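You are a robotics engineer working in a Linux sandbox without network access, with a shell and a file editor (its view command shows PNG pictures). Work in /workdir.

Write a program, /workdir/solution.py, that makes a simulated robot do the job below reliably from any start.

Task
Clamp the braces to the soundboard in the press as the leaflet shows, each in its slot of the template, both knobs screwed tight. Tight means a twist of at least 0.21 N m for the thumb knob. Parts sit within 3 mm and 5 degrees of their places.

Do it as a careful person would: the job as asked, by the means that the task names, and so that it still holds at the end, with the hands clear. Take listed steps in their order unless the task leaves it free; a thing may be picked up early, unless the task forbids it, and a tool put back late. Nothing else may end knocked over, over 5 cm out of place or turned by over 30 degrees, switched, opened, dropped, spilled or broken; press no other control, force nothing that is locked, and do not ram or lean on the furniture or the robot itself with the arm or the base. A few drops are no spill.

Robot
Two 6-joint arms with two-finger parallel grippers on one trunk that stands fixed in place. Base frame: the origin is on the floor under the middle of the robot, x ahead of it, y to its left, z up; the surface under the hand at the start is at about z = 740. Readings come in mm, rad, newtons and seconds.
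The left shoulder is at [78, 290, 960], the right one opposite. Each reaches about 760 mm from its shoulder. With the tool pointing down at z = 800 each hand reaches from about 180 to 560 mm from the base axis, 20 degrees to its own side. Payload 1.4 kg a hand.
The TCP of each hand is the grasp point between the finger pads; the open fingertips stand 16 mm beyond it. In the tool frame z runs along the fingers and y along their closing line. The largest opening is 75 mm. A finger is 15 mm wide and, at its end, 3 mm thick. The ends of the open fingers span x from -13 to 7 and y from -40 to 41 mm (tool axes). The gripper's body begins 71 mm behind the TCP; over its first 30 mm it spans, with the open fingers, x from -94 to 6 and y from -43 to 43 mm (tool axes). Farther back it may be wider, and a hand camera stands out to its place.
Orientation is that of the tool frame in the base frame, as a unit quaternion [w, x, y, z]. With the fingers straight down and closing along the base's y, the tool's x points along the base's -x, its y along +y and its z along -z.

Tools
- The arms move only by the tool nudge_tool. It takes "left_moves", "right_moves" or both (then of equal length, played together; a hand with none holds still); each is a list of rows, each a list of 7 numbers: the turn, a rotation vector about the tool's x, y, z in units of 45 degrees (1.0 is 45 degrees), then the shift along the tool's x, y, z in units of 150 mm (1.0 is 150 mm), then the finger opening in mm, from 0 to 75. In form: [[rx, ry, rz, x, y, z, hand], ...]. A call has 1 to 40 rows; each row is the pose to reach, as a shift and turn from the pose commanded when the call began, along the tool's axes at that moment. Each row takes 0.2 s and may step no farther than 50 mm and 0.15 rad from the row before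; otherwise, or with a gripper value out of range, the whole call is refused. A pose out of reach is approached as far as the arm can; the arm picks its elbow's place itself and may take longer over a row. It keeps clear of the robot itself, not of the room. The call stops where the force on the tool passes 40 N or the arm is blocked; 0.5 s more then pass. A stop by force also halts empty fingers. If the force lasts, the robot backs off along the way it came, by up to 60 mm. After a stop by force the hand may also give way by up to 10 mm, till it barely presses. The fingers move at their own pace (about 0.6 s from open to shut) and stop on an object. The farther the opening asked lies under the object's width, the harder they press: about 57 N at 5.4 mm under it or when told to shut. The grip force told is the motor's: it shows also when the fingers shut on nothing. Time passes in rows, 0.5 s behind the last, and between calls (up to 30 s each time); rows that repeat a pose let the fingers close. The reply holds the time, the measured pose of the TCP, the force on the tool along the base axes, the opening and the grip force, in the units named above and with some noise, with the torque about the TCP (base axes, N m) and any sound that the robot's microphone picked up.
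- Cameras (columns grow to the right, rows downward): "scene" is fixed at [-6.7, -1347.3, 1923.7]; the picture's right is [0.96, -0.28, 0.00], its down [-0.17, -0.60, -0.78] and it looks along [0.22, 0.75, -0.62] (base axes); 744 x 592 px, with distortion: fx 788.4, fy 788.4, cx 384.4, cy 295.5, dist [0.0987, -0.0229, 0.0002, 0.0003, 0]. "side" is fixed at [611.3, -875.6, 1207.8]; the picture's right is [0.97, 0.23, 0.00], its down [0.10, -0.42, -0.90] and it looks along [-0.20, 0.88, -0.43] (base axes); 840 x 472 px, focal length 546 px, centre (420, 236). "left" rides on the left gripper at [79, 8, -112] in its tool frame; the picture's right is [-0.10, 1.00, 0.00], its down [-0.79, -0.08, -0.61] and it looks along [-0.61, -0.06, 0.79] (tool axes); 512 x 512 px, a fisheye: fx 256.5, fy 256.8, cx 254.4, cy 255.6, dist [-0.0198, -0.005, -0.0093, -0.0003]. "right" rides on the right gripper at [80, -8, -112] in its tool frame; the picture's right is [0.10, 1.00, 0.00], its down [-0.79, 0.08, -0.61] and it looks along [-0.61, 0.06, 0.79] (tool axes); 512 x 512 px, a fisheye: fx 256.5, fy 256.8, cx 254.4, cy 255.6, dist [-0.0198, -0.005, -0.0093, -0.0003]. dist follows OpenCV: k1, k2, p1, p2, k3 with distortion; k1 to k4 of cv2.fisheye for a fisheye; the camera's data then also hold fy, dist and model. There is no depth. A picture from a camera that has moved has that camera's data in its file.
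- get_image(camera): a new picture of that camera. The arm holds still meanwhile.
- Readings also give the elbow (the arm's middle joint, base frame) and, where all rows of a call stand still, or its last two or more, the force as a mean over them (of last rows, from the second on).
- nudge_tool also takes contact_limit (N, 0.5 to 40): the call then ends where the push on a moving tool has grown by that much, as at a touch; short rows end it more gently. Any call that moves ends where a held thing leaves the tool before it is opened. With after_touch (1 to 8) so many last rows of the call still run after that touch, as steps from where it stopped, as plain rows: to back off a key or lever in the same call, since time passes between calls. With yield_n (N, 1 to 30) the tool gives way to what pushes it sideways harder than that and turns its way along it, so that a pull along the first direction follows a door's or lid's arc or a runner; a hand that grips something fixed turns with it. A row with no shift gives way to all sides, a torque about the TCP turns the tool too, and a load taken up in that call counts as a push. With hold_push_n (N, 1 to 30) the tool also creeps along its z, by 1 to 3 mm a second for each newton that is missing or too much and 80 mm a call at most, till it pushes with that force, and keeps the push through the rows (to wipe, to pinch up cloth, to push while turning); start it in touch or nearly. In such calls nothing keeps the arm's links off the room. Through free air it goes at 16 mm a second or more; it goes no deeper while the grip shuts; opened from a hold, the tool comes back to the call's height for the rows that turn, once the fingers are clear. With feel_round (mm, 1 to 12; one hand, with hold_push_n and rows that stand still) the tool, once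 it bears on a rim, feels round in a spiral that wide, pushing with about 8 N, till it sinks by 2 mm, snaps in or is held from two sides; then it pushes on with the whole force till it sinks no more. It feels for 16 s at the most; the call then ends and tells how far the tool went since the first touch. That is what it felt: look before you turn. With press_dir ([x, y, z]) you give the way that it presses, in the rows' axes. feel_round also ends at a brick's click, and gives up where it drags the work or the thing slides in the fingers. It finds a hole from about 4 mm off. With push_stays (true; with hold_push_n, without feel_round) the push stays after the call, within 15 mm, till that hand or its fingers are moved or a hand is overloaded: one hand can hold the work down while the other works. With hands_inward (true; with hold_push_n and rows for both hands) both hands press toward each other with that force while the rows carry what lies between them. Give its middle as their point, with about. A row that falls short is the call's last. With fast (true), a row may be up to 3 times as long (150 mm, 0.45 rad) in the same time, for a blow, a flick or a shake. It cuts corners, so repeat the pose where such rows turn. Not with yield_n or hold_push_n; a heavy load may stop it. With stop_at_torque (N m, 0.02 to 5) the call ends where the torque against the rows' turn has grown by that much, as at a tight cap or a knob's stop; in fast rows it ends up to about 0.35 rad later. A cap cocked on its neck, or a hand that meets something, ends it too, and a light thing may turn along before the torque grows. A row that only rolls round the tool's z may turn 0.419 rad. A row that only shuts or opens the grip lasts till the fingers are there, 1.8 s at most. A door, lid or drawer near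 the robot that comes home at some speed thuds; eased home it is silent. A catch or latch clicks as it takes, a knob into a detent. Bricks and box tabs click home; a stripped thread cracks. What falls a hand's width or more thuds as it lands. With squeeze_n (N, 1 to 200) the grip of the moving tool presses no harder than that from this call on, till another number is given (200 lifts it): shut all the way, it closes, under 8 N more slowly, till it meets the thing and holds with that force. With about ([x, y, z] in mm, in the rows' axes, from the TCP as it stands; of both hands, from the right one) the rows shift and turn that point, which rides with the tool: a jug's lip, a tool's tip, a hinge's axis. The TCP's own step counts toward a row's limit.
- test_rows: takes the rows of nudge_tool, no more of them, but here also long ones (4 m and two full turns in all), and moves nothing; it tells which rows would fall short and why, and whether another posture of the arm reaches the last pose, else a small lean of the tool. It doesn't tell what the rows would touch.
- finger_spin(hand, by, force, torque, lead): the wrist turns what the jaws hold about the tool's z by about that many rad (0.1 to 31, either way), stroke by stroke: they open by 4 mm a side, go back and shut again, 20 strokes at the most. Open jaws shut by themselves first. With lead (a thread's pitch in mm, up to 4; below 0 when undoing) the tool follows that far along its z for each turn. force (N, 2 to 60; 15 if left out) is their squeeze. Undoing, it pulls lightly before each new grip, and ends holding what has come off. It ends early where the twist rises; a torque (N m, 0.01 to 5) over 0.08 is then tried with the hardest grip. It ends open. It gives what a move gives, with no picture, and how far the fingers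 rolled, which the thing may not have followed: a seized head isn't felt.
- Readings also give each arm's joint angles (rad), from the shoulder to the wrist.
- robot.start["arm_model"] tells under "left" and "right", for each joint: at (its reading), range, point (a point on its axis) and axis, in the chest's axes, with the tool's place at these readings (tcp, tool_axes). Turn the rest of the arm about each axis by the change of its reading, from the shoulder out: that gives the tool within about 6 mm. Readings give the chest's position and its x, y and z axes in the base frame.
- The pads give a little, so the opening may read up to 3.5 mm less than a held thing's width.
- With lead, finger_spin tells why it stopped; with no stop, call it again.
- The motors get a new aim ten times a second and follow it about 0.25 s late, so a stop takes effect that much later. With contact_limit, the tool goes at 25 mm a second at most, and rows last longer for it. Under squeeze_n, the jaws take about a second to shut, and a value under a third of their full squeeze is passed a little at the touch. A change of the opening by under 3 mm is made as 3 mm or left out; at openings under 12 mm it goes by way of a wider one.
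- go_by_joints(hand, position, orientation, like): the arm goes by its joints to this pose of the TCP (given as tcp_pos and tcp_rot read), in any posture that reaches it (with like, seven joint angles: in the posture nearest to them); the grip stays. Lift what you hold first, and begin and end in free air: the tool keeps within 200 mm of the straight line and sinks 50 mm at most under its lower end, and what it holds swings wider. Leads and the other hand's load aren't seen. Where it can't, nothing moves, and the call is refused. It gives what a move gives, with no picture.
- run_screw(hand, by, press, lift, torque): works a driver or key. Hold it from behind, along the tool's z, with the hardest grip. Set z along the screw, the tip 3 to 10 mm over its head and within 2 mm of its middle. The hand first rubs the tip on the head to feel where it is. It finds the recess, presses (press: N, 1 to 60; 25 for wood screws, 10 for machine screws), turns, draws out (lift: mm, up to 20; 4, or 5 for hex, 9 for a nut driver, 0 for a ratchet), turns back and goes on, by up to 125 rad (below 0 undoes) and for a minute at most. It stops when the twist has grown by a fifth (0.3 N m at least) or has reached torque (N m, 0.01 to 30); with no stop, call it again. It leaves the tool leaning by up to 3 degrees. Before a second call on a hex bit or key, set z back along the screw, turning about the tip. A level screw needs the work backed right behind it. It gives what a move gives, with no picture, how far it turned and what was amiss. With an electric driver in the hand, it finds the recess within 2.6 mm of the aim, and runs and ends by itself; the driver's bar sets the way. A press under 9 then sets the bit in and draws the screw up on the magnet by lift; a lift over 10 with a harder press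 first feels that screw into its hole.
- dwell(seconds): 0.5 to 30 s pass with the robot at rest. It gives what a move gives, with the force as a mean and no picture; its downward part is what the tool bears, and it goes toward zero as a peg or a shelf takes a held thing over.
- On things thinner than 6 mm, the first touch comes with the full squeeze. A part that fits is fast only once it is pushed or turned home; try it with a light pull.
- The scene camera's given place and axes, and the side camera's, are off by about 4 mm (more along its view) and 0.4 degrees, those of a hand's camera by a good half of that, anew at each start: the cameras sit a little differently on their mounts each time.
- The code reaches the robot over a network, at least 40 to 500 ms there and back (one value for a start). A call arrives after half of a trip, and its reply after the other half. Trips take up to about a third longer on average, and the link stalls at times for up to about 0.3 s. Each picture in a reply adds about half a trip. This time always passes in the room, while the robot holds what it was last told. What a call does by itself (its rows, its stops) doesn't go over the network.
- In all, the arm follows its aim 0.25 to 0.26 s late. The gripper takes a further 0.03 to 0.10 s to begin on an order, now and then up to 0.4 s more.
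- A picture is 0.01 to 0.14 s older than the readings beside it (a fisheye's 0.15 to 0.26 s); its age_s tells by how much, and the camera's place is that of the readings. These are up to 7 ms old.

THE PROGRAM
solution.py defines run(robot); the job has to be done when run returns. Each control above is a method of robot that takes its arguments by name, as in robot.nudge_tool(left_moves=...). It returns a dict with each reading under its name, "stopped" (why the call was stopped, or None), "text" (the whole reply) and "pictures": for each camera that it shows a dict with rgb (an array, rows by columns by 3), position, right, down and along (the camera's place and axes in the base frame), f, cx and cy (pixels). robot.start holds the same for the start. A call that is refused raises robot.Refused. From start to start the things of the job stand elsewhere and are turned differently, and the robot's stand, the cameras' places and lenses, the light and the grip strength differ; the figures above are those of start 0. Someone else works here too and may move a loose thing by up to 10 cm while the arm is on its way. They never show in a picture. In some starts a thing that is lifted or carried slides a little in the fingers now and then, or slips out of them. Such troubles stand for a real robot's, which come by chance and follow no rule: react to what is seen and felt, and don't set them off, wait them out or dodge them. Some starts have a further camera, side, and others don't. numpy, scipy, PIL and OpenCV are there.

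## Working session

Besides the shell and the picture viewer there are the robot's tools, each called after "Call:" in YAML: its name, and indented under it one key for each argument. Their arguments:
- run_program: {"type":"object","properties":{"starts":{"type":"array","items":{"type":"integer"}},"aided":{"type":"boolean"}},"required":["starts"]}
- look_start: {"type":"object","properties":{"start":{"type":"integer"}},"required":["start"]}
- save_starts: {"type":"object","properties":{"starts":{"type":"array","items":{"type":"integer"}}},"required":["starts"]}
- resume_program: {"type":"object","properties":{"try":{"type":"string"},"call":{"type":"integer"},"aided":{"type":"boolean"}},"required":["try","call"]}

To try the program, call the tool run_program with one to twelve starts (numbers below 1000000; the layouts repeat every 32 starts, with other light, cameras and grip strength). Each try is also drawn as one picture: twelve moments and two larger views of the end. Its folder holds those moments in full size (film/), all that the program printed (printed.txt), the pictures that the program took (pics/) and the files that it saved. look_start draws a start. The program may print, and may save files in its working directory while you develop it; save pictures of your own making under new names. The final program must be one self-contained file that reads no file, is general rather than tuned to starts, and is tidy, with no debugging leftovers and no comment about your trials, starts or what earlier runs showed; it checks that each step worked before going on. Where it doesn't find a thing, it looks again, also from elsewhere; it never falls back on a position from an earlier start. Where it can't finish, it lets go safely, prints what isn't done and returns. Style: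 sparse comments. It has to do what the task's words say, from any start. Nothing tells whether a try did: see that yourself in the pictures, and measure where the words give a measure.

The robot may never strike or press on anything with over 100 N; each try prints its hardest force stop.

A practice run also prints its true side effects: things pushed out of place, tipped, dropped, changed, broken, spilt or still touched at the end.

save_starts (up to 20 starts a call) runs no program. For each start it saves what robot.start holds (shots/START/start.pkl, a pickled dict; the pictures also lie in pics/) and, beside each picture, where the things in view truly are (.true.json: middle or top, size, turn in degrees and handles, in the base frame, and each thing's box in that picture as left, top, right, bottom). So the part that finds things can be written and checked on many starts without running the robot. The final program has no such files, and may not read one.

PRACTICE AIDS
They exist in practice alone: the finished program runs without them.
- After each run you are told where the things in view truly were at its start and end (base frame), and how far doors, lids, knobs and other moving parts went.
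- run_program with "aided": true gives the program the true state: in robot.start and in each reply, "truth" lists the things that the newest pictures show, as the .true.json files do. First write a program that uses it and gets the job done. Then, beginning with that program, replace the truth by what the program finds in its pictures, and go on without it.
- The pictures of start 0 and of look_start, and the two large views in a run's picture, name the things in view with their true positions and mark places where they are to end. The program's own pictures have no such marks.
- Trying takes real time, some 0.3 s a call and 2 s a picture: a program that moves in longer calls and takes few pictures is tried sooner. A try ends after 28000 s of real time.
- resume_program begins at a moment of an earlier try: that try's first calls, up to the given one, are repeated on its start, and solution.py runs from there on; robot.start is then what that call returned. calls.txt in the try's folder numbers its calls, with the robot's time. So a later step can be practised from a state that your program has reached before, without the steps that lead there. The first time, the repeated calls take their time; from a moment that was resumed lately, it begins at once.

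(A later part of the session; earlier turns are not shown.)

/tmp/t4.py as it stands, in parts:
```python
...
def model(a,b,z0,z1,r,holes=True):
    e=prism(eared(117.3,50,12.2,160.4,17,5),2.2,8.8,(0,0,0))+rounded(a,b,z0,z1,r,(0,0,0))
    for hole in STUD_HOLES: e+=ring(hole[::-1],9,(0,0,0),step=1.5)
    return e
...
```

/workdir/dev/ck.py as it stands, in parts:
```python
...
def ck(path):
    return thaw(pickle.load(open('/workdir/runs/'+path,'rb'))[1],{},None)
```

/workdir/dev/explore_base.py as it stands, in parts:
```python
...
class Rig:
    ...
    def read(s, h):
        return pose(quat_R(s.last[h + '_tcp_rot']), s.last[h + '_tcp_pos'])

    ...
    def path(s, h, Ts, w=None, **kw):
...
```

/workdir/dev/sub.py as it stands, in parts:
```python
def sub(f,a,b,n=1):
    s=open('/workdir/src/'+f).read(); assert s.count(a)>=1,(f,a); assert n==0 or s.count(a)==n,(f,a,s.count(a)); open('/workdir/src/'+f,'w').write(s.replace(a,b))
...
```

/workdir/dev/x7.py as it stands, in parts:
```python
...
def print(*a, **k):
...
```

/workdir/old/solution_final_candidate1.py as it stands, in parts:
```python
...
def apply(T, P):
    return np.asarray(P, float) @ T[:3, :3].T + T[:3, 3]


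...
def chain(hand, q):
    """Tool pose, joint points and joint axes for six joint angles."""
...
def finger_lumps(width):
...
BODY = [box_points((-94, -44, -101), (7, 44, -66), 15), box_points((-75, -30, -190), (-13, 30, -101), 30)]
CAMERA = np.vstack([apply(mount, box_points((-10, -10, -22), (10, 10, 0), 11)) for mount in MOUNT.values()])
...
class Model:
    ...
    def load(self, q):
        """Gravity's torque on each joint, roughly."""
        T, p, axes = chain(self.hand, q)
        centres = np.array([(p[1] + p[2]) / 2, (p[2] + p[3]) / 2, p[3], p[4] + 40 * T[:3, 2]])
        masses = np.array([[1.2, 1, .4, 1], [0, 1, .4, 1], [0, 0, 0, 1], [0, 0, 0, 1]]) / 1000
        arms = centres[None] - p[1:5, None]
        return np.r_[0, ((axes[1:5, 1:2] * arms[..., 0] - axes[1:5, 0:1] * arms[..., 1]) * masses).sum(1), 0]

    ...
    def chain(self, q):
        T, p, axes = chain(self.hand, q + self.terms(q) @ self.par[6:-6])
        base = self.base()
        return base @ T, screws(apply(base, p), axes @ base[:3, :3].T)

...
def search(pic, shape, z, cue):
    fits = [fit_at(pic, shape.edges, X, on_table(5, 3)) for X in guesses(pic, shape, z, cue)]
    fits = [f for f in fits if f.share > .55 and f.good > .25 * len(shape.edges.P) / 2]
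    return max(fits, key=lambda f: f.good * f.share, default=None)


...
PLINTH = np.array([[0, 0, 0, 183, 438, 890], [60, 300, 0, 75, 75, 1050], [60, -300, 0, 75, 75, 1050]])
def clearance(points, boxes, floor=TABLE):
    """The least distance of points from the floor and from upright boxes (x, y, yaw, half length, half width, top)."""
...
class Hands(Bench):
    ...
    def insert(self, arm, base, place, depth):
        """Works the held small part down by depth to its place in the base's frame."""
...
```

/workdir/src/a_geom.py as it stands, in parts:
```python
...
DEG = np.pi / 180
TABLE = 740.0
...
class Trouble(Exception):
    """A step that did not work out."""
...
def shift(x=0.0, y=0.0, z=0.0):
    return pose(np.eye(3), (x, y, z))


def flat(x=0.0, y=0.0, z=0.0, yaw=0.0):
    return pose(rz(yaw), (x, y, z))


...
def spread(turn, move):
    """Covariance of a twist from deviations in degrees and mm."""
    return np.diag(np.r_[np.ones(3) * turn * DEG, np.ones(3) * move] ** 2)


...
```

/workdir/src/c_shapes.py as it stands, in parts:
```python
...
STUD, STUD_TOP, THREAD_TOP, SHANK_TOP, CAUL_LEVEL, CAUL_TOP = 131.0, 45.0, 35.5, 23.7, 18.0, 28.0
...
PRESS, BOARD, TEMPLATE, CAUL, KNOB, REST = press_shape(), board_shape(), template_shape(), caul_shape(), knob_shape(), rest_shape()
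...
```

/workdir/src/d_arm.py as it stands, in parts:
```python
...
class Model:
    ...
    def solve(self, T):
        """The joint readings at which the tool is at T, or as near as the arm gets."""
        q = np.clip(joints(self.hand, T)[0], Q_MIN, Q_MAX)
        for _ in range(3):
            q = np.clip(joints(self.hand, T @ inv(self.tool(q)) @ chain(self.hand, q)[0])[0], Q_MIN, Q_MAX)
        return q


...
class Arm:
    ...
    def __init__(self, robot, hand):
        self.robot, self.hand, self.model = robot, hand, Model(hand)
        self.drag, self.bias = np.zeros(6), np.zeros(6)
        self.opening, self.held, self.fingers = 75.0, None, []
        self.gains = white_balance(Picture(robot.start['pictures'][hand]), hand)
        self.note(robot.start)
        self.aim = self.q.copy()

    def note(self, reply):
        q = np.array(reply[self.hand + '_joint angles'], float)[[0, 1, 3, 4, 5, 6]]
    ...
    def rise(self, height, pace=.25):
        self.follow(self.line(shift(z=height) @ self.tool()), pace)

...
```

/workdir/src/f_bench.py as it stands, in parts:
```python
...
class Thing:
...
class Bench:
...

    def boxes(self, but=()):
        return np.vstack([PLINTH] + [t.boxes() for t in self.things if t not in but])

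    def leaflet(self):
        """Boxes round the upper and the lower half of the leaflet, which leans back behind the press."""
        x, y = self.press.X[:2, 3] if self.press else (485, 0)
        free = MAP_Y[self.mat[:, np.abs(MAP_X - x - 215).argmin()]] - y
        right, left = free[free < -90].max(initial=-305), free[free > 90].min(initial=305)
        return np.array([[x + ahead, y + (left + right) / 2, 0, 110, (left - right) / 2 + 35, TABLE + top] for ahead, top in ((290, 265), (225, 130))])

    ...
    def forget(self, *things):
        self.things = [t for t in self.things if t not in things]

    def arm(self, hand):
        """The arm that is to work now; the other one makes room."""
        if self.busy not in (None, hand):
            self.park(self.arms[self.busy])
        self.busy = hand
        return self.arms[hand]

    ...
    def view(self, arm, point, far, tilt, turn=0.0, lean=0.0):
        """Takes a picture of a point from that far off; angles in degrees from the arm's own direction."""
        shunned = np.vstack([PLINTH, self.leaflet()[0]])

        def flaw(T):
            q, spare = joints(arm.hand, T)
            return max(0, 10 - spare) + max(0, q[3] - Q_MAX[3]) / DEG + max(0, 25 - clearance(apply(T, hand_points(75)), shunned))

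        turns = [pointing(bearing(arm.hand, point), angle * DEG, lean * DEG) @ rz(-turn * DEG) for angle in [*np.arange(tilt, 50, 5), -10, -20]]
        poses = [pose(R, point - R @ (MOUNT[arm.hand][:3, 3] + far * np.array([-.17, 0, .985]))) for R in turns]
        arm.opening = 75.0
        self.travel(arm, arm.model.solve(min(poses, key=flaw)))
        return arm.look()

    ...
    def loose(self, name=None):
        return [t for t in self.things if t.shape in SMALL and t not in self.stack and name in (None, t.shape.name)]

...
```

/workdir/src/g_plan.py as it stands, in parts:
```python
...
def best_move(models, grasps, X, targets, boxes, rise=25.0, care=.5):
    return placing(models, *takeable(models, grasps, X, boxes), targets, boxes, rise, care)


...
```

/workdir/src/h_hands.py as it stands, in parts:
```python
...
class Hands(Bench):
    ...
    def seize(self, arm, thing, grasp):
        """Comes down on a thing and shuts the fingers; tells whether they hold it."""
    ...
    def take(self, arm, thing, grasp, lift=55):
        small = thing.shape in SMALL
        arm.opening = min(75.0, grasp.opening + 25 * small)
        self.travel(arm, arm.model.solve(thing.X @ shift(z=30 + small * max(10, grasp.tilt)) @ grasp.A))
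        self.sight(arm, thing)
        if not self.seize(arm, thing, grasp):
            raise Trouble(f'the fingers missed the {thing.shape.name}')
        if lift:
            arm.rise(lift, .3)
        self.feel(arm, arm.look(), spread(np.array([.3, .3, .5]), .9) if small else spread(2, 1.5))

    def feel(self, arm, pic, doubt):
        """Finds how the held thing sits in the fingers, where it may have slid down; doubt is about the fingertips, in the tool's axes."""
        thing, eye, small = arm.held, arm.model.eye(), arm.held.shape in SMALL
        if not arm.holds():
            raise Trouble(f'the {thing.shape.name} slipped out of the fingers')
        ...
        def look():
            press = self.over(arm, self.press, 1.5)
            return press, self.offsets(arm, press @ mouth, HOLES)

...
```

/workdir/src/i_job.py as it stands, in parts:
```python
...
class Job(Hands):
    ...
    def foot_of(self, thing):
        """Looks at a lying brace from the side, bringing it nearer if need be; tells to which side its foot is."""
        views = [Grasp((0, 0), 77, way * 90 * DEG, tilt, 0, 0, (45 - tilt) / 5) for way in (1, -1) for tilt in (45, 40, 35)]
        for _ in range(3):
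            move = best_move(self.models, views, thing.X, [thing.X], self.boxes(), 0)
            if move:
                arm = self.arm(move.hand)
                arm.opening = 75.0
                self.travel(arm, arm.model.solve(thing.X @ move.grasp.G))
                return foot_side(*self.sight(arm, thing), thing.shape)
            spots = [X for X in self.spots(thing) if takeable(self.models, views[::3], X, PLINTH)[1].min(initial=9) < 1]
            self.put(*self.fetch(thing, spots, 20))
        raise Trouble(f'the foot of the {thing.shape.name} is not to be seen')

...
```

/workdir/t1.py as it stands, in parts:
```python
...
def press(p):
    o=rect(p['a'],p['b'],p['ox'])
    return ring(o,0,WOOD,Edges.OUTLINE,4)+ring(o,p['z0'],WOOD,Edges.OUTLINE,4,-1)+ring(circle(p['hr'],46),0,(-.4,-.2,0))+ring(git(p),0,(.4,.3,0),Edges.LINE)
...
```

```bash
cd /workdir && for r in 061_start41 061_start47 061_start55 062_start381 063_start396; do echo == $r; grep -B3 -A3 "out of reach" runs/$r/log.txt | cut -c1-170; done
cat > dev/t420.py <<'EOF'
import sys, pickle, glob, re
sys.path.insert(0, '/workdir')
import numpy as np
exec(open('/workdir/old/solution_final_candidate1.py').read())
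np.set_printoptions(precision=2, suppress=True, linewidth=170)
def parts(T, op=75):
    return [clearance(apply(T, p), PLINTH[:1], 0) for p in (np.vstack(finger_lumps(op)), BODY[0], BODY[1], CAMERA)]
q = np.array([0.979, 0.386, 2.084, 0.695, 1.552, -0.873])
T = chain('right', q)[0]; print(T, parts(T))
for r in '061_start41 061_start47 061_start55 062_start381 063_start396'.split():
    c = int(re.search(r' c(\d+) .*out of reach', open(f'runs/{r}/log.txt').read()).group(1))
    rec = pickle.load(open(f'runs/{r}/rec.pkl', 'rb'))
    for s in rec['sends']:
        if s['call'] == c:
            print(r, s['hand'], s['held'])
            for a in list(s['aims'][-5:]) + [s['q']]:
                T = chain(s['hand'], a)[0]
                print('  ', a, T[:3, 3], T[:3, 0], np.array(parts(T)))
rows = []
for f in sorted(glob.glob('runs/06[2-4]_*/rec.pkl')):
    rec = pickle.load(open(f, 'rb'))
    for s in rec['sends']:
        a = s['aims'][-1]
        T = chain(s['hand'], a)[0]
        if T[0, 3] < 330:
            rows.append((parts(T), f, s['call'], T[:3, 3], T[:3, 0]))
for k in range(4):
    print('part', k)
    seen = set()
    for r in sorted(rows, key=lambda r: r[0][k]):
        if r[1] not in seen and len(seen) < 6:
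            seen.add(r[1]); print('  ', np.array(r[0]), *r[1:])
EOF
python3 dev/t420.py
```

```text
== 061_start41
[244s c156 p52] SAMPLE 200 -40
[247s c158 p53] scan [338. 501.] ['knob17@365,519 0.84']
[259s c165 p55] took @367,518 lean 0 knob left tilt 0 [0. 0. 8.] span 30 width 29.5 calls 7
[265s c166 p55] ## Trouble: the left arm was stopped: out of reach
[284s c175 p55] put [  0.     0.     0.35 292.   232.   740.  ]
[288s c177 p56] scan [262. 240.] ['knob17@290,233 0.84', 'cros16@298,-212 0.59']
[304s c187 p58] took @291,230 lean 0 knob left tilt 0 [0. 0. 8.] span 30 width 29.2 calls 10
== 061_start47
[380s c236 p72] scan [465. 353.] ['knob17@619,395 0.77']
[383s c239 p73] scan [512. 377.] ['knob17@620,394 0.76']
[399s c249 p75] took @611,394 lean 0 knob left tilt 35 [ 0.    0.   10.51] span 30 width 28.8 calls 10
[404s c251 p75] ## Trouble: the left arm was stopped: out of reach
[412s c255 p75] ## left: ['tosses'] real 292
== 061_start55
[248s c156 p52] scan [491. 326.] ['knob17@662,326 0.74']
[250s c158 p53] scan [524. 318.] ['knob17@663,326 0.76']
[262s c165 p55] took @656,324 lean 0 knob left tilt 40 [ 0.    0.   10.75] span 30 width 27.8 calls 7
[267s c166 p55] ## Trouble: the left arm was stopped: out of reach
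[285s c175 p55] put [   0.     0.     0.7  260.  -152.   740. ]
[296s c179 p56] scan [ 231. -169.] ['knob17@263,-149 0.85']
[316s c188 p58] took @262,-147 lean 0 knob left tilt 20 [0.   0.   9.59] span 30 width 29.6 calls 8
== 062_start381
[179s c106 p37] STATE 0 true 0 [535. 547. 748.]
[183s c109 p38] scan [439. 512.] ['knob17@524,559 0.77']
[195s c116 p40] took @519,555 lean 0 knob left tilt 25 [0.   0.   9.93] span 30 width 29.7 calls 7
[200s c117 p40] ## Trouble: the left arm was stopped: out of reach
[222s c128 p40] put [  0.     0.    -2.57 523.82 559.42 741.07]
[225s c131 p41] scan [437. 514.] ['knob17@525,558 0.77']
[239s c139 p43] took @520,558 lean 0 knob left tilt 25 [0.   0.   9.93] span 30 width 29.9 calls 8
== 063_start396
[1150s c597 p148] scan [456. 217.] ['knob17@565,188 0.77']
[1167s c605 p150] took @559,187 lean 0 knob left tilt 25 [0.   0.   9.93] span 30 width 28.1 calls 8
[1182s c611 p150] put [  0.    0.    0.7 292.  -24.  740. ]
[1198s c617 p151] ## Trouble: the right arm was stopped: out of reach
[1210s c623 p152] press [500.09 -72.22] 88.5 [0.94] []
[1213s c625 p153] scan [260. -60.] ['knob17@292,-21 0.84']
[1213s c625 p153] again knob [  0.    -0.     0.7  292.49 -20.65 740.8 ] []
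[[  0.28  -0.96  -0.03 244.32]
 [ -0.96  -0.28  -0.01 -80.61]
 [  0.     0.03  -1.   809.94]
 [  0.     0.     0.     1.  ]] [np.float64(-20.75706962660314), np.float64(-5.11247299727529), np.float64(26.194751142946327), np.float64(75.50364516887868)]
061_start41 left knob
   [ 0.44 -0.65  2.03  0.85  1.88  0.31] [ 302.75  227.92 1096.73] [-0.59 -0.05 -0.81] [228.8  245.2  278.52 197.19]
   [ 0.45 -0.51  2.98 -0.22  1.89  0.32] [298.55 227.29 853.76] [-0.6  -0.04 -0.8 ] [ 54.4   34.92  54.09 -43.47]
   [ 0.45 -0.51  2.98 -0.22  1.89  0.32] [298.55 227.29 853.76] [-0.6  -0.04 -0.8 ] [ 54.4   34.92  54.09 -43.47]
   [ 0.45 -0.51  2.98 -0.22  1.89  0.32] [298.55 227.29 853.76] [-0.6  -0.04 -0.8 ] [ 54.4   34.92  54.09 -43.47]
   [ 0.44 -0.52  2.97 -0.2   1.88  0.31] [299.97 227.35 856.86] [-0.6  -0.04 -0.8 ] [ 55.75  38.08  57.44 -40.23]
   [ 0.45 -0.53  2.91 -0.1   1.89  0.31] [302.7  225.03 866.11] [-0.62 -0.02 -0.78] [ 61.41  48.41  68.42 -27.28]
061_start47 left None
   [-0.66 -0.04  2.71 -0.14  1.73  0.25] [267.86 482.27 811.43] [-0.46 -0.67 -0.59] [ 38.21  20.2   40.05 -19.63]
   [-0.66 -0.04  2.71 -0.14  1.73  0.25] [267.86 482.27 811.43] [-0.46 -0.67 -0.59] [ 38.21  20.2   40.05 -19.63]
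   [-0.66 -0.04  2.71 -0.14  1.73  0.25] [267.56 482.1  810.56] [-0.46 -0.67 -0.59] [ 37.91  19.95  39.54 -19.93]
061_start55 left knob
   [-0.48 -1.05  2.7   1.52  1.83  0.  ] [ 32.14 333.23 898.06] [-0.89 -0.46  0.02] [-17.68  58.77  96.56 107.66]
   [-0.46  1.71  3.   -1.52  1.82  0.02] [ 23.46 325.9  630.74] [-0.88 -0.46  0.05] [-149.04 -144.1  -127.41 -154.75]
   [-0.46  1.71  3.   -1.52  1.82  0.02] [ 23.46 325.9  630.74] [-0.88 -0.46  0.05] [-149.04 -144.1  -127.41 -154.75]
   [-0.46  1.71  3.   -1.52  1.82  0.02] [ 23.46 325.9  630.74] [-0.88 -0.46  0.05] [-149.04 -144.1  -127.41 -154.75]
   [-0.46  1.7   2.99 -1.52  1.82  0.02] [ 30.8  329.56 625.7 ] [-0.89 -0.46  0.03] [-142.73 -140.58 -123.02 -159.71]
   [-0.38 -0.73  2.28  1.47  1.79  0.03] [113.51 359.21 981.24] [-0.91 -0.4  -0.12] [ 66.34 145.   184.34 179.64]
062_start381 left knob
   [-0.91 -0.69  2.46  0.62  1.35 -0.1 ] [227.57 465.96 969.52] [-0.52 -0.5  -0.69] [ 88.61 121.11 159.33  94.1 ]
   [-0.91  0.97  2.98 -1.52  1.36 -0.1 ] [219.46 456.77 687.19] [-0.53 -0.53 -0.66] [ 17.03 -22.73 -45.42 -81.53]
   [-0.91  0.97  2.98 -1.52  1.36 -0.1 ] [219.46 456.77 687.19] [-0.53 -0.53 -0.66] [ 17.03 -22.73 -45.42 -81.53]
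   [-0.91  0.97  2.98 -1.52  1.36 -0.1 ] [219.46 456.77 687.19] [-0.53 -0.53 -0.66] [ 17.03 -22.73 -45.42 -81.53]
   [-0.91  0.95  2.97 -1.52  1.36 -0.1 ] [225.95 465.14 690.63] [-0.52 -0.51 -0.68] [ 23.28 -16.08 -40.72 -73.72]
   [-0.93 -0.08  2.65 -0.12  1.36 -0.11] [264.27 520.63 838.42] [-0.53 -0.54 -0.65] [ 67.69  49.15  70.26 -23.24]
063_start396 right None
   [ 1.05  0.57  1.85  0.72  1.56 -1.26] [271.18 -11.84 795.41] [ 0.68 -0.74 -0.01] [-19.45  -7.2   17.73 126.66]
   [ 1.05  0.63  1.87  0.64  1.57 -1.26] [272.68 -10.   773.56] [ 0.68 -0.73 -0.  ] [-18.62  -6.39  16.8  125.38]
   [ 1.05  0.63  1.87  0.64  1.57 -1.26] [272.68 -10.   773.56] [ 0.68 -0.73 -0.  ] [-18.62  -6.39  16.8  125.38]
   [ 1.04  0.61  1.86  0.66  1.55 -1.25] [276.51  -7.   782.96] [ 0.66 -0.75 -0.02] [-13.85  -1.25  21.9  128.05]
   [ 1.05  0.55  1.86  0.71  1.55 -1.25] [272.46 -10.05 800.49] [ 0.66 -0.75 -0.03] [-16.93  -5.09  22.47 127.49]
part 0
   [-19.    -2.7   13.48   9.32] runs/063_start396/rec.pkl 214 [231.57   8.02 805.64] [-0.11 -0.74 -0.66]
   [-18.04  -0.46  18.08  60.36] runs/063_start404/rec.pkl 359 [ 242.35 -334.64  769.56] [ 0.2   0.98 -0.06]
   [-14.5    3.97  18.63  25.91] runs/064_start418/rec.pkl 140 [230.88 -78.72 770.77] [-0.03  0.99 -0.14]
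   [-13.39   2.98  16.6   60.05] runs/062_start379/rec.pkl 126 [249.17 270.65 777.59] [ 0.15 -0.86  0.49]
   [-12.74   5.49  29.29  15.85] runs/064_start423/rec.pkl 351 [ 221.68 -383.43  758.55] [-0.24  0.97  0.01]
   [-7.3   7.36 21.33 68.09] runs/062_start384/rec.pkl 186 [ 259.93 -414.95  775.53] [0.48 0.72 0.5 ]
part 1
   [ 23.28 -16.08 -40.72 -73.72] runs/062_start381/rec.pkl 117 [225.95 465.14 690.63] [-0.52 -0.51 -0.68]
   [-15.74  -3.6   19.6  128.82] runs/063_start396/rec.pkl 635 [275.77  -8.1  767.75] [ 0.68 -0.73 -0.01]
   [-18.04  -0.46  18.08  60.36] runs/063_start404/rec.pkl 359 [ 242.35 -334.64  769.56] [ 0.2   0.98 -0.06]
   [-13.39   2.98  16.6   60.05] runs/062_start379/rec.pkl 126 [249.17 270.65 777.59] [ 0.15 -0.86  0.49]
   [-14.5    3.97  18.63  25.91] runs/064_start418/rec.pkl 140 [230.88 -78.72 770.77] [-0.03  0.99 -0.14]
   [-12.74   5.49  29.29  15.85] runs/064_start423/rec.pkl 351 [ 221.68 -383.43  758.55] [-0.24  0.97  0.01]
part 2
   [ 23.28 -16.08 -40.72 -73.72] runs/062_start381/rec.pkl 117 [225.95 465.14 690.63] [-0.52 -0.51 -0.68]
   [-18.89  -2.61  10.63   9.4 ] runs/063_start396/rec.pkl 213 [231.73   8.67 765.46] [-0.11 -0.74 -0.66]
   [60.59 38.66 11.4  24.9 ] runs/064_start432/rec.pkl 396 [ 305.61 -474.23  759.88] [-0.64 -0.05 -0.76]
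   [61.13 45.67 14.71 18.47] runs/062_start382/rec.pkl 117 [318.94 430.37 766.95] [-0.63  0.2  -0.75]
   [-13.39   2.98  16.6   60.05] runs/062_start379/rec.pkl 126 [249.17 270.65 777.59] [ 0.15 -0.86  0.49]
   [-18.04  -0.46  18.08  60.36] runs/063_start404/rec.pkl 359 [ 242.35 -334.64  769.56] [ 0.2   0.98 -0.06]
part 3
   [ 23.28 -16.08 -40.72 -73.72] runs/062_start381/rec.pkl 117 [225.95 465.14 690.63] [-0.52 -0.51 -0.68]
   [15.31 29.58 51.85 -3.45] runs/064_start423/rec.pkl 365 [ 256.31 -283.59  765.04] [-0.56  0.82 -0.09]
   [ 95.88  92.29 109.48  -0.41] runs/063_start396/rec.pkl 266 [ 304.71 -243.13  778.5 ] [-0.98  0.1  -0.18]
   [19.78 33.52 62.28  1.03] runs/064_start416/rec.pkl 150 [ 242.74 -248.43  765.96] [-0.7  -0.69  0.16]
   [72.25 52.63 38.19  2.12] runs/063_start404/rec.pkl 169 [ 294.48 -506.92  773.96] [-0.46  0.62 -0.63]
   [100.17  71.6   60.29   2.15] runs/062_start386/rec.pkl 234 [295.4  552.82 841.45] [-0.37 -0.4  -0.84]
```

View /workdir/runs/065_start459/film.png

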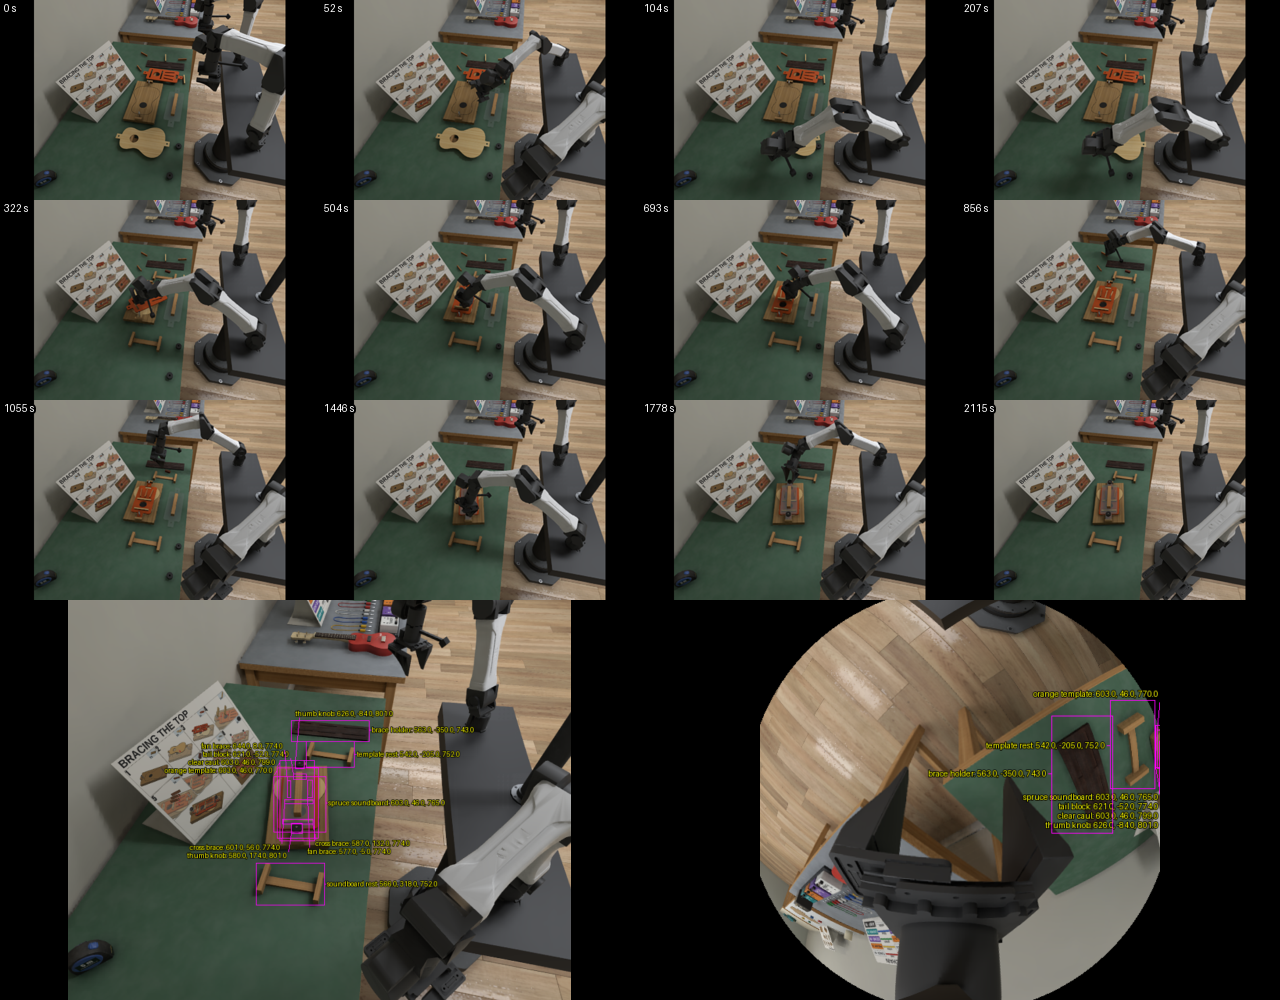

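```bash
cd /workdir && grep -n "go_by_joints" runs/065_start459/calls.txt | head -20; ls runs/065_start459/pics | head -5;  ls runs/065_start459/pics | grep png | sed -n 20,90p | tr '\n' ' '; for f in runs/0[56]*/log.txt; do n=$(grep -c "## Trouble.*left the tool" $f); [ $n -ge 2 ] && echo $f $n; done
```

```text
1:1 0.8 s go_by_joints
3:3 5.2 s go_by_joints
71:71 114.9 s go_by_joints
84:84 136.9 s go_by_joints
95:95 155.4 s go_by_joints
107:107 175.6 s go_by_joints
120:120 197.0 s go_by_joints
133:133 218.2 s go_by_joints
201:201 338.4 s go_by_joints
1149:1149 2111.2 s go_by_joints
000_left.json
000_left.png
000_right.json
000_right.png
000_scene.json
056_left.png 062_left.png 075_left.png 091_left.png 093_left.png 1003_right.png 107_left.png 109_left.png 1199_right.png 1203_left.png 1218_left.png 121_left.png 124_left.png 135_left.png 138_left.png 150_left.png 152_left.png 164_left.png 166_left.png 174_left.png 176_left.png 185_left.png 187_left.png 188_left.png 191_left.png 193_left.png 195_left.png 202_left.png 205_right.png 214_right.png 226_left.png 241_left.png 243_left.png 245_left.png 252_left.png 255_left.png 263_left.png 268_left.png 273_left.png 275_left.png 277_left.png 279_left.png 286_left.png 289_right.png 292_right.png 294_right.png 296_right.png 300_right.png 302_right.png 304_right.png 306_right.png 308_right.png 311_left.png 314_left.png 317_left.png 319_left.png 322_left.png 324_left.png 327_right.png 332_left.png 339_left.png 341_left.png 345_left.png 348_left.png 354_left.png 359_left.png 361_left.png 364_left.png 370_left.png 374_right.png 376_right.png runs/058_start349/log.txt 2
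runs/063_start396/log.txt 2
runs/064_start419/log.txt 2
```

```bash
cd /workdir && sed -n 60,150p runs/065_start459/calls.txt | awk '{printf "%s:%s(%s) ", $1,$2,substr($4,1,3)}'; python3 - <<'EOF'
import cv2, numpy as np, json
names='062 075 091 093 107 109 121 124 135 138 150 152 164 166 174 176'.split()
ims=[]
for n in names:
    im=cv2.imread(f'runs/065_start459/pics/{n}_left.png'); im=cv2.resize(im,(400,400))
    j=json.load(open(f'runs/065_start459/pics/{n}_left.json'))
    print(n, np.round(j['position']), np.round(j['along'],2), np.round(j['right'],2))
    cv2.putText(im,n,(5,20),0,.7,(0,255,255),2); ims.append(im)
cv2.imwrite('/tmp/m459.png', np.vstack([np.hstack(ims[i:i+4]) for i in range(0,16,4)]))
EOF
```

```text
60:97.2(get) 61:98.8(nud) 62:100.2(nud) 63:102.2(nud) 64:103.6(nud) 65:105.0(nud) 66:106.4(nud) 67:107.4(nud) 68:109.9(nud) 69:110.9(nud) 70:114.1(nud) 71:114.9(go_) 72:117.7(nud) 73:117.8(get) 74:121.8(nud) 75:121.9(get) 76:123.5(nud) 77:125.1(nud) 78:126.8(nud) 79:128.6(nud) 80:129.7(nud) 81:131.9(nud) 82:132.9(nud) 83:136.1(nud) 84:136.9(go_) 85:139.7(nud) 86:139.8(get) 87:143.8(nud) 88:143.8(get) 89:145.2(nud) 90:147.2(nud) 91:148.2(nud) 92:150.3(nud) 93:151.4(nud) 94:154.6(nud) 95:155.4(go_) 96:158.4(nud) 97:159.4(dwe) 98:159.5(get) 99:163.8(nud) 100:163.8(get) 101:165.2(nud) 102:167.2(nud) 103:168.2(nud) 104:170.7(nud) 105:171.7(nud) 106:174.8(nud) 107:175.6(go_) 108:178.6(nud) 109:179.7(dwe) 110:179.8(get) 111:184.1(nud) 112:184.2(get) 113:185.6(nud) 114:187.0(nud) 115:188.7(nud) 116:189.8(nud) 117:192.1(nud) 118:193.1(nud) 119:196.2(nud) 120:197.0(go_) 121:200.0(nud) 122:201.1(dwe) 123:201.2(get) 124:205.5(nud) 125:205.5(get) 126:207.0(nud) 127:208.6(nud) 128:210.3(nud) 129:211.3(nud) 130:213.3(nud) 131:214.2(nud) 132:217.4(nud) 133:218.2(go_)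 134:221.4(nud) 135:221.5(get) 136:226.0(nud) 137:226.1(get) 138:227.6(nud) 139:229.0(nud) 140:231.0(nud) 141:232.4(nud) 142:233.9(nud) 143:237.1(nud) 144:237.1(get) 145:242.3(nud) 146:242.4(get) 147:244.2(nud) 148:246.0(nud) 149:247.8(nud) 150:249.6(nud) 062 [494. 313. 888.] [ 0.89 -0.27 -0.38] [0.32 0.95 0.05]
075 [493. 467. 826.] [ 0.74 -0.65 -0.16] [0.67 0.74 0.04]
091 [ 388.  307. 1073.] [ 0.8   0.02 -0.61] [0.01 1.   0.04]
093 [488. 468. 828.] [ 0.73 -0.66 -0.16] [0.68 0.74 0.05]
107 [ 382.  309. 1075.] [ 0.8   0.02 -0.6 ] [0.01 1.   0.05]
109 [492. 468. 828.] [ 0.68 -0.71 -0.16] [0.73 0.69 0.05]
121 [ 400.  310. 1086.] [ 0.74  0.02 -0.67] [0.01 1.   0.04]
124 [494. 469. 829.] [ 0.64 -0.75 -0.17] [0.76 0.64 0.05]
135 [ 394.  310. 1084.] [ 0.74  0.02 -0.67] [0.01 1.   0.04]
138 [494. 471. 829.] [ 0.61 -0.77 -0.17] [0.79 0.61 0.05]
150 [ 391.  308. 1085.] [ 0.74  0.02 -0.67] [0.01 1.   0.04]
152 [497. 473. 829.] [ 0.57 -0.81 -0.17] [0.82 0.57 0.05]
164 [ 385.  312. 1086.] [ 0.74  0.03 -0.67] [0.   1.   0.04]
166 [520. 475. 845.] [ 0.38 -0.9  -0.23] [0.93 0.37 0.09]
174 [524. 476. 866.] [ 0.38 -0.9  -0.2 ] [0.92 0.37 0.08]
176 [488.  90. 872.] [ 0.94  0.26 -0.24] [-0.25  0.97  0.04]
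```

View /tmp/m459.png

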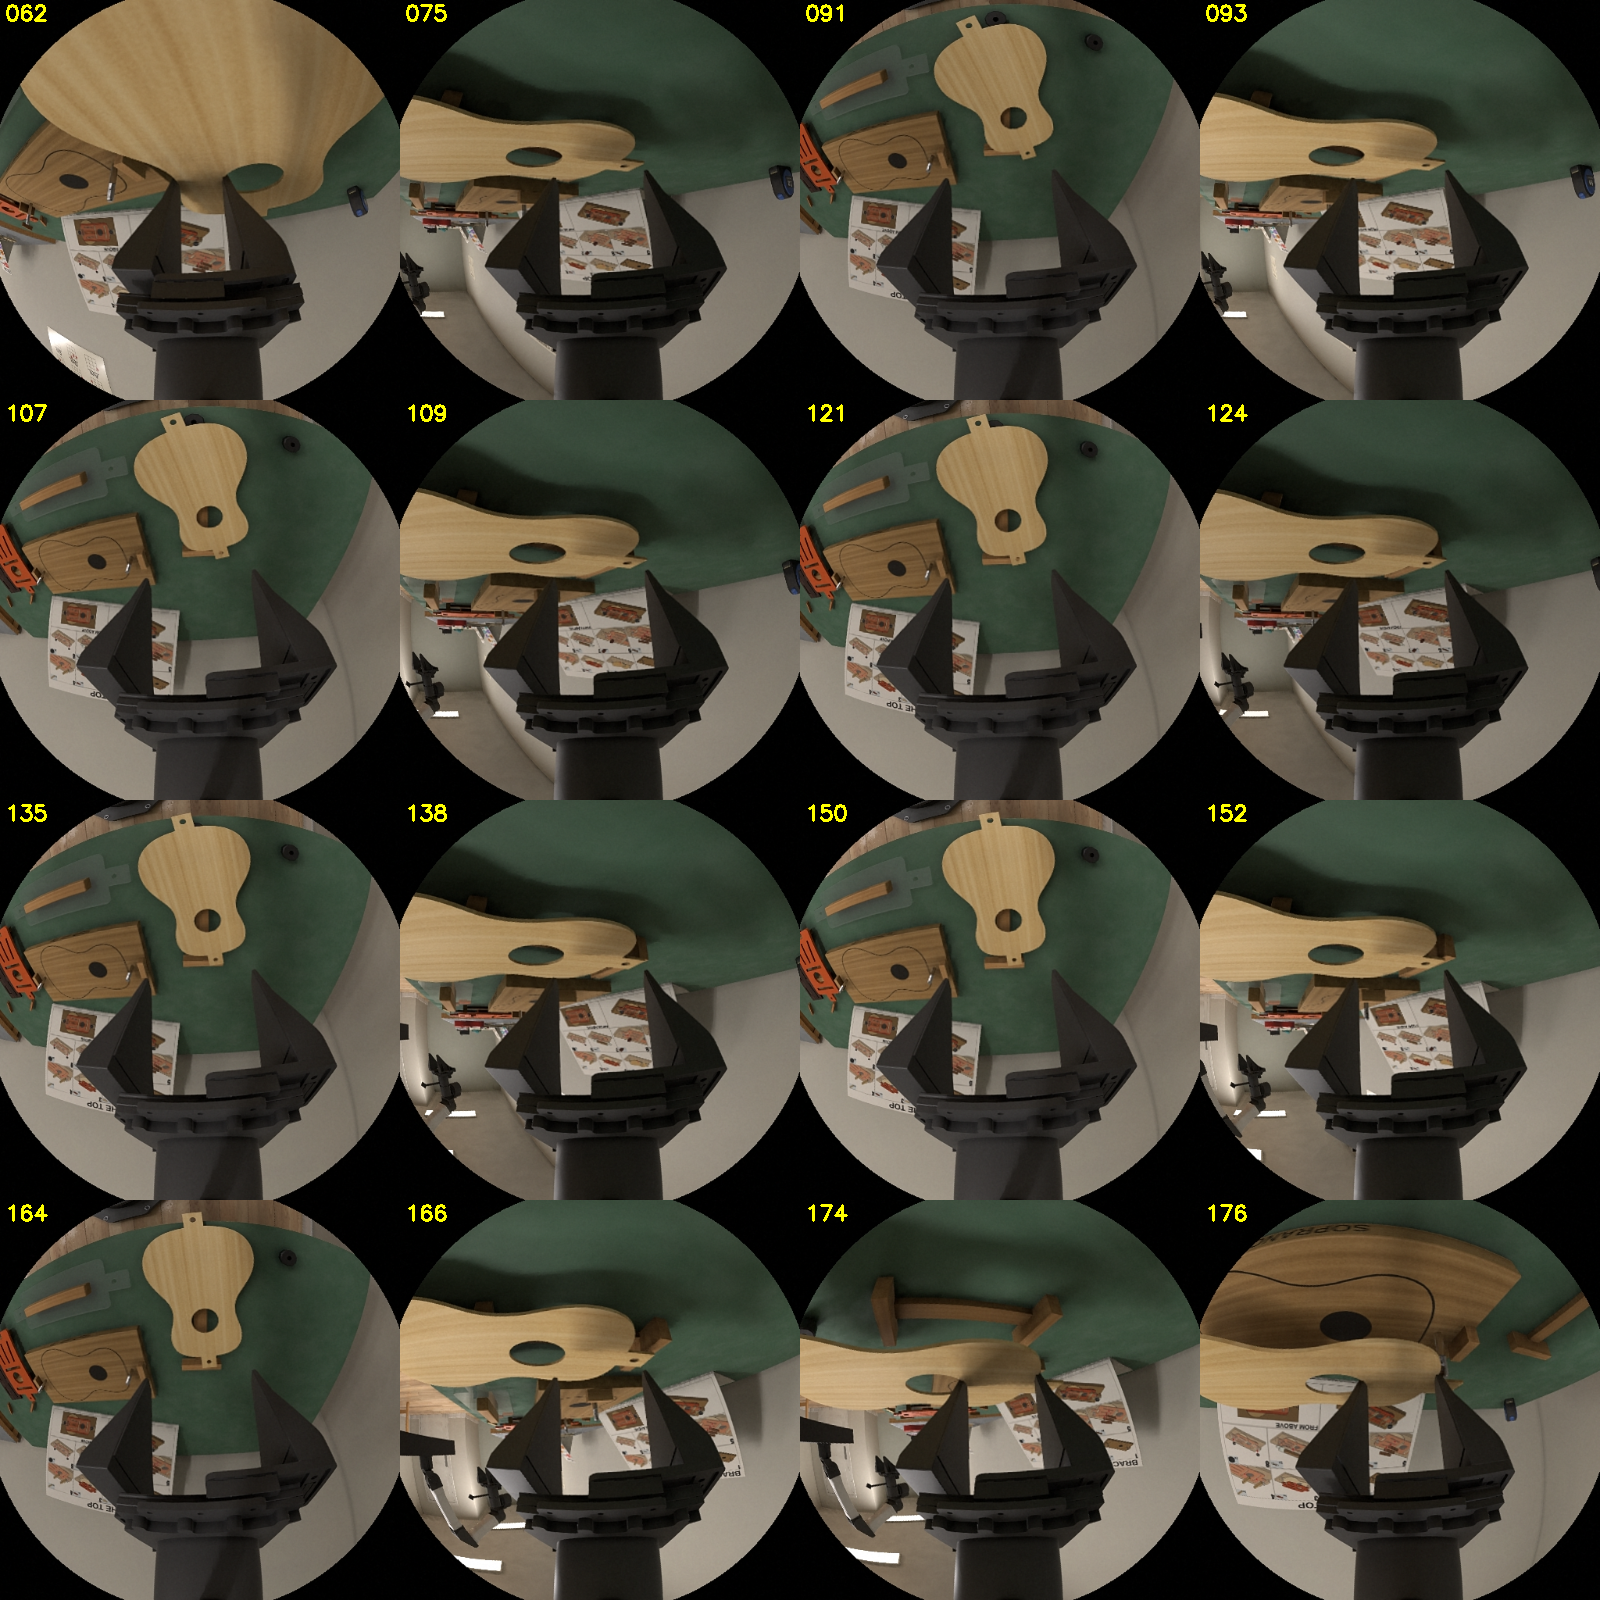

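```bash
cd /workdir && cp -r src old/src_ctx20a && python3 - <<'EOF'
exec(open('dev/sub.py').read())
sub('d_arm.py', "self.opening, self.held, self.fingers = 75.0, None, []", "self.opening, self.held, self.fingers, self.balks = 75.0, None, [], 0")
sub('d_arm.py', """                self.aim = self.q.copy()
                raise Trouble""", """                self.aim = self.q.copy()
                self.balks += "robot's body" in reply['text']
                raise Trouble""")
sub('f_bench.py', """    def boxes(self, but=()):
        return np.vstack([PLINTH] + [t.boxes() for t in self.things if t not in but])
""", """    def trunk(self):
        \"\"\"Boxes round the robot's body; they grow each time an arm has balked at it.\"\"\"
        return PLINTH + np.array([0, 0, 0, 10, 10, 10]) * min(4, sum(arm.balks for arm in self.arms.values()))

    def boxes(self, but=()):
        return np.vstack([self.trunk()] + [t.boxes() for t in self.things if t not in but])
""")
sub('f_bench.py', "shunned = np.vstack([PLINTH, self.leaflet()[0]])", "shunned = np.vstack([self.trunk(), self.leaflet()[0]])")
sub('i_job.py', "views[::3], X, PLINTH)", "views[::3], X, self.trunk())")
sub('h_hands.py', """        if not self.seize(arm, thing, grasp):
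            raise Trouble(f'the fingers missed the {thing.shape.name}')
        if lift:
            arm.rise(lift, .3)
        self.feel(arm, arm.look(), spread(np.array([.3, .3, .5]), .9) if small else spread(2, 1.5))
""", """        try:
            if not self.seize(arm, thing, grasp):
                raise Trouble(f'the fingers missed the {thing.shape.name}')
            if lift:
                arm.rise(lift, .3)
            self.feel(arm, arm.look(), spread(np.array([.3, .3, .5]), .9) if small else spread(2, 1.5))
        except Trouble:
            grasp.cost += 1  # so that the next try takes another hold
            raise
""")
EOF
diff -r old/src_ctx20a src; ./mk.sh; ls runs/063_start396/ | head -30; sed -n 1,12p dev/ck.py; sed -n 1,25p dev/plan.py
```

```text
diff -r old/src_ctx20a/d_arm.py src/d_arm.py
96c96
<         self.opening, self.held, self.fingers = 75.0, None, []
---
>         self.opening, self.held, self.fingers, self.balks = 75.0, None, [], 0
152a153
>                 self.balks += "robot's body" in reply['text']
diff -r old/src_ctx20a/f_bench.py src/f_bench.py
47a48,51
>     def trunk(self):
>         """Boxes round the robot's body; they grow each time an arm has balked at it."""
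>         return PLINTH + np.array([0, 0, 0, 10, 10, 10]) * min(4, sum(arm.balks for arm in self.arms.values()))
> 
49c53
<         return np.vstack([PLINTH] + [t.boxes() for t in self.things if t not in but])
---
>         return np.vstack([self.trunk()] + [t.boxes() for t in self.things if t not in but])
111c115
<         shunned = np.vstack([PLINTH, self.leaflet()[0]])
---
>         shunned = np.vstack([self.trunk(), self.leaflet()[0]])
diff -r old/src_ctx20a/h_hands.py src/h_hands.py
58,62c58,66
<         if not self.seize(arm, thing, grasp):
<             raise Trouble(f'the fingers missed the {thing.shape.name}')
<         if lift:
<             arm.rise(lift, .3)
<         self.feel(arm, arm.look(), spread(np.array([.3, .3, .5]), .9) if small else spread(2, 1.5))
---
>         try:
>             if not self.seize(arm, thing, grasp):
>                 raise Trouble(f'the fingers missed the {thing.shape.name}')
>             if lift:
>                 arm.rise(lift, .3)
>             self.feel(arm, arm.look(), spread(np.array([.3, .3, .5]), .9) if small else spread(2, 1.5))
>         except Trouble:
>             grasp.cost += 1  # so that the next try takes another hold
>             raise
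diff -r old/src_ctx20a/i_job.py src/i_job.py
135c135
<             spots = [X for X in self.spots(thing) if takeable(self.models, views[::3], X, PLINTH)[1].min(initial=9) < 1]
---
>             spots = [X for X in self.spots(thing) if takeable(self.models, views[::3], X, self.trunk())[1].min(initial=9) < 1]
2222 solution.py
calls.txt
ck_1.pkl
ck_10.pkl
ck_11.pkl
ck_12.pkl
ck_13.pkl
ck_14.pkl
ck_15.pkl
ck_16.pkl
ck_17.pkl
ck_2.pkl
ck_3.pkl
ck_4.pkl
ck_5.pkl
ck_6.pkl
ck_7.pkl
ck_8.pkl
ck_9.pkl
film
film.png
log.txt
pics
printed.txt
rec.pkl
solution.py
exec(open('/workdir/dev/plan.py').read().split("if __name__")[0])
_h=open('/workdir/dev/hook.py').read()
class Counted: pass
exec(_h[_h.index('def thaw'):_h.index('def checkpoint')])
def ck(path):
    return thaw(pickle.load(open('/workdir/runs/'+path,'rb'))[1],{},None)
exec(open('/workdir/dev/lay.py').read())
import sys
def bench(s):
    L=layout(s); b=object.__new__(Job); b.models=[Model('left'),Model('right')]
    b.press=Thing(PRESS,L['press']); b.stack=[]; b.mat=np.zeros((len(MAP_Y),len(MAP_X)),bool)
    b.plates={BOARD:Thing(BOARD,L['board']),TEMPLATE:Thing(TEMPLATE,L['template']),CAUL:Thing(CAUL,L['caul'])}
    b.rests={k:Thing(REST,levelled(b.plates[k].X,TABLE)) for k in (BOARD,TEMPLATE)}
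    b.things=[b.press,*b.plates.values(),*b.rests.values()]
    return b,L
def tell(m):
    if not m: return 'NONE'
    g=m.grasp; p=apply(g.G,[2,0,14])
    return f'{m.cost:.1f}{m.hand[0].upper()}({p[0]:.0f},{p[1]:.0f})t{g.tilt}'
def plan(b,thing,targets,rise):
    out=[]
    for stops in range(4):
        boxes=b.boxes([thing])
        move=direct=best_move(b.models,thing.shape.grasps,thing.X,targets,boxes,rise,1.0)
        if not direct or direct.cost>3+2*stops:
            spots=b.spots(thing)
            detour=spots and best_detour(b.models,thing.shape,thing.X,spots,targets,boxes,rise)
            if detour and (not direct or detour.cost+1+2*stops<direct.cost): move=detour
        out.append(tell(move))
        if not move: break
        thing.X=move.to
```

```bash
cd /workdir && cat > dev/t421.py <<'EOF'
exec(open('/workdir/dev/ck.py').read())
import glob
def readgap(model, T):
    return clearance(apply(chain(model.hand, model.solve(T))[0], BODY[0]), PLINTH[:1], 0)
for path in ['063_start396/ck_14.pkl'] + [p[5:] for p in sorted(glob.glob('runs/064_*/ck_14.pkl'))[:8]]:
    b = ck(path)
    for t in b.loose(): b.forget(t)
    targets = [b.press.X @ flat(-STUD, 0, THREAD_TOP, yaw) for yaw in np.arange(0, 360, 15) * DEG]
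    out = []
    for x, y in ((260, -88), (292, -24), (260, -152)):
        thing = Thing(KNOB, flat(x, y, TABLE, 0)); row = []
        for n in range(3):
            b.arms['left'].balks, b.arms['right'].balks = 0, n
            m = best_move(b.models, KNOB.grasps, thing.X, targets, b.boxes([thing]), 20, 1.0)
            row.append('none' if not m else f"{m.cost:.1f}{m.hand[0]}:{min(readgap(b.arms[m.hand].model, thing.X @ shift(z=z) @ m.grasp.A) for z in (0, 40)):.0f}")
        out.append(' '.join(row))
    print(path, ' | '.join(out))
EOF
time python3 dev/t421.py
```

```text
063_start396/ck_14.pkl 0.3r:-6 0.3r:17 0.3r:17 | 0.3r:68 0.3r:6 0.3r:24 | 0.3r:-4 0.3r:19 0.3r:19
064_start416/ck_14.pkl 0.6r:22 0.6r:22 0.6r:30 | 0.6r:50 0.6r:50 0.6r:55 | 0.6r:21 0.6r:21 0.6r:29
064_start418/ck_14.pkl 0.5r:25 0.5r:25 0.5r:31 | 0.5r:56 0.5r:56 0.5r:56 | 0.5r:24 0.5r:24 0.5r:30
064_start419/ck_14.pkl 0.5r:20 0.5r:20 0.5r:29 | 0.5r:46 0.5r:46 0.5r:51 | 0.5r:20 0.5r:20 0.5r:30
064_start422/ck_14.pkl 0.7r:21 0.7r:21 0.7r:33 | 0.7r:45 0.7r:45 0.7r:53 | 0.7r:21 0.7r:21 0.7r:33
064_start423/ck_14.pkl 0.3r:30 0.3r:30 0.3r:32 | 0.3r:57 0.3r:57 0.3r:57 | 0.3r:30 0.3r:30 0.3r:32
064_start424/ck_14.pkl 0.9r:25 0.9r:25 0.9r:39 | 0.9r:46 0.9r:46 0.9r:57 | 0.9r:26 0.9r:26 0.9r:41
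064_start426/ck_14.pkl 0.5r:19 0.5r:19 0.5r:28 | 0.5r:44 0.5r:44 0.5r:50 | 0.5r:19 0.5r:19 0.5r:29
064_start427/ck_14.pkl 1.6r:12 1.6r:31 1.6r:31 | 1.6r:43 1.6r:43 1.6r:43 | 1.6r:32 1.6r:32 1.6r:32
real	0m16.059s
user	0m16.126s
sys	0m0.064s
```

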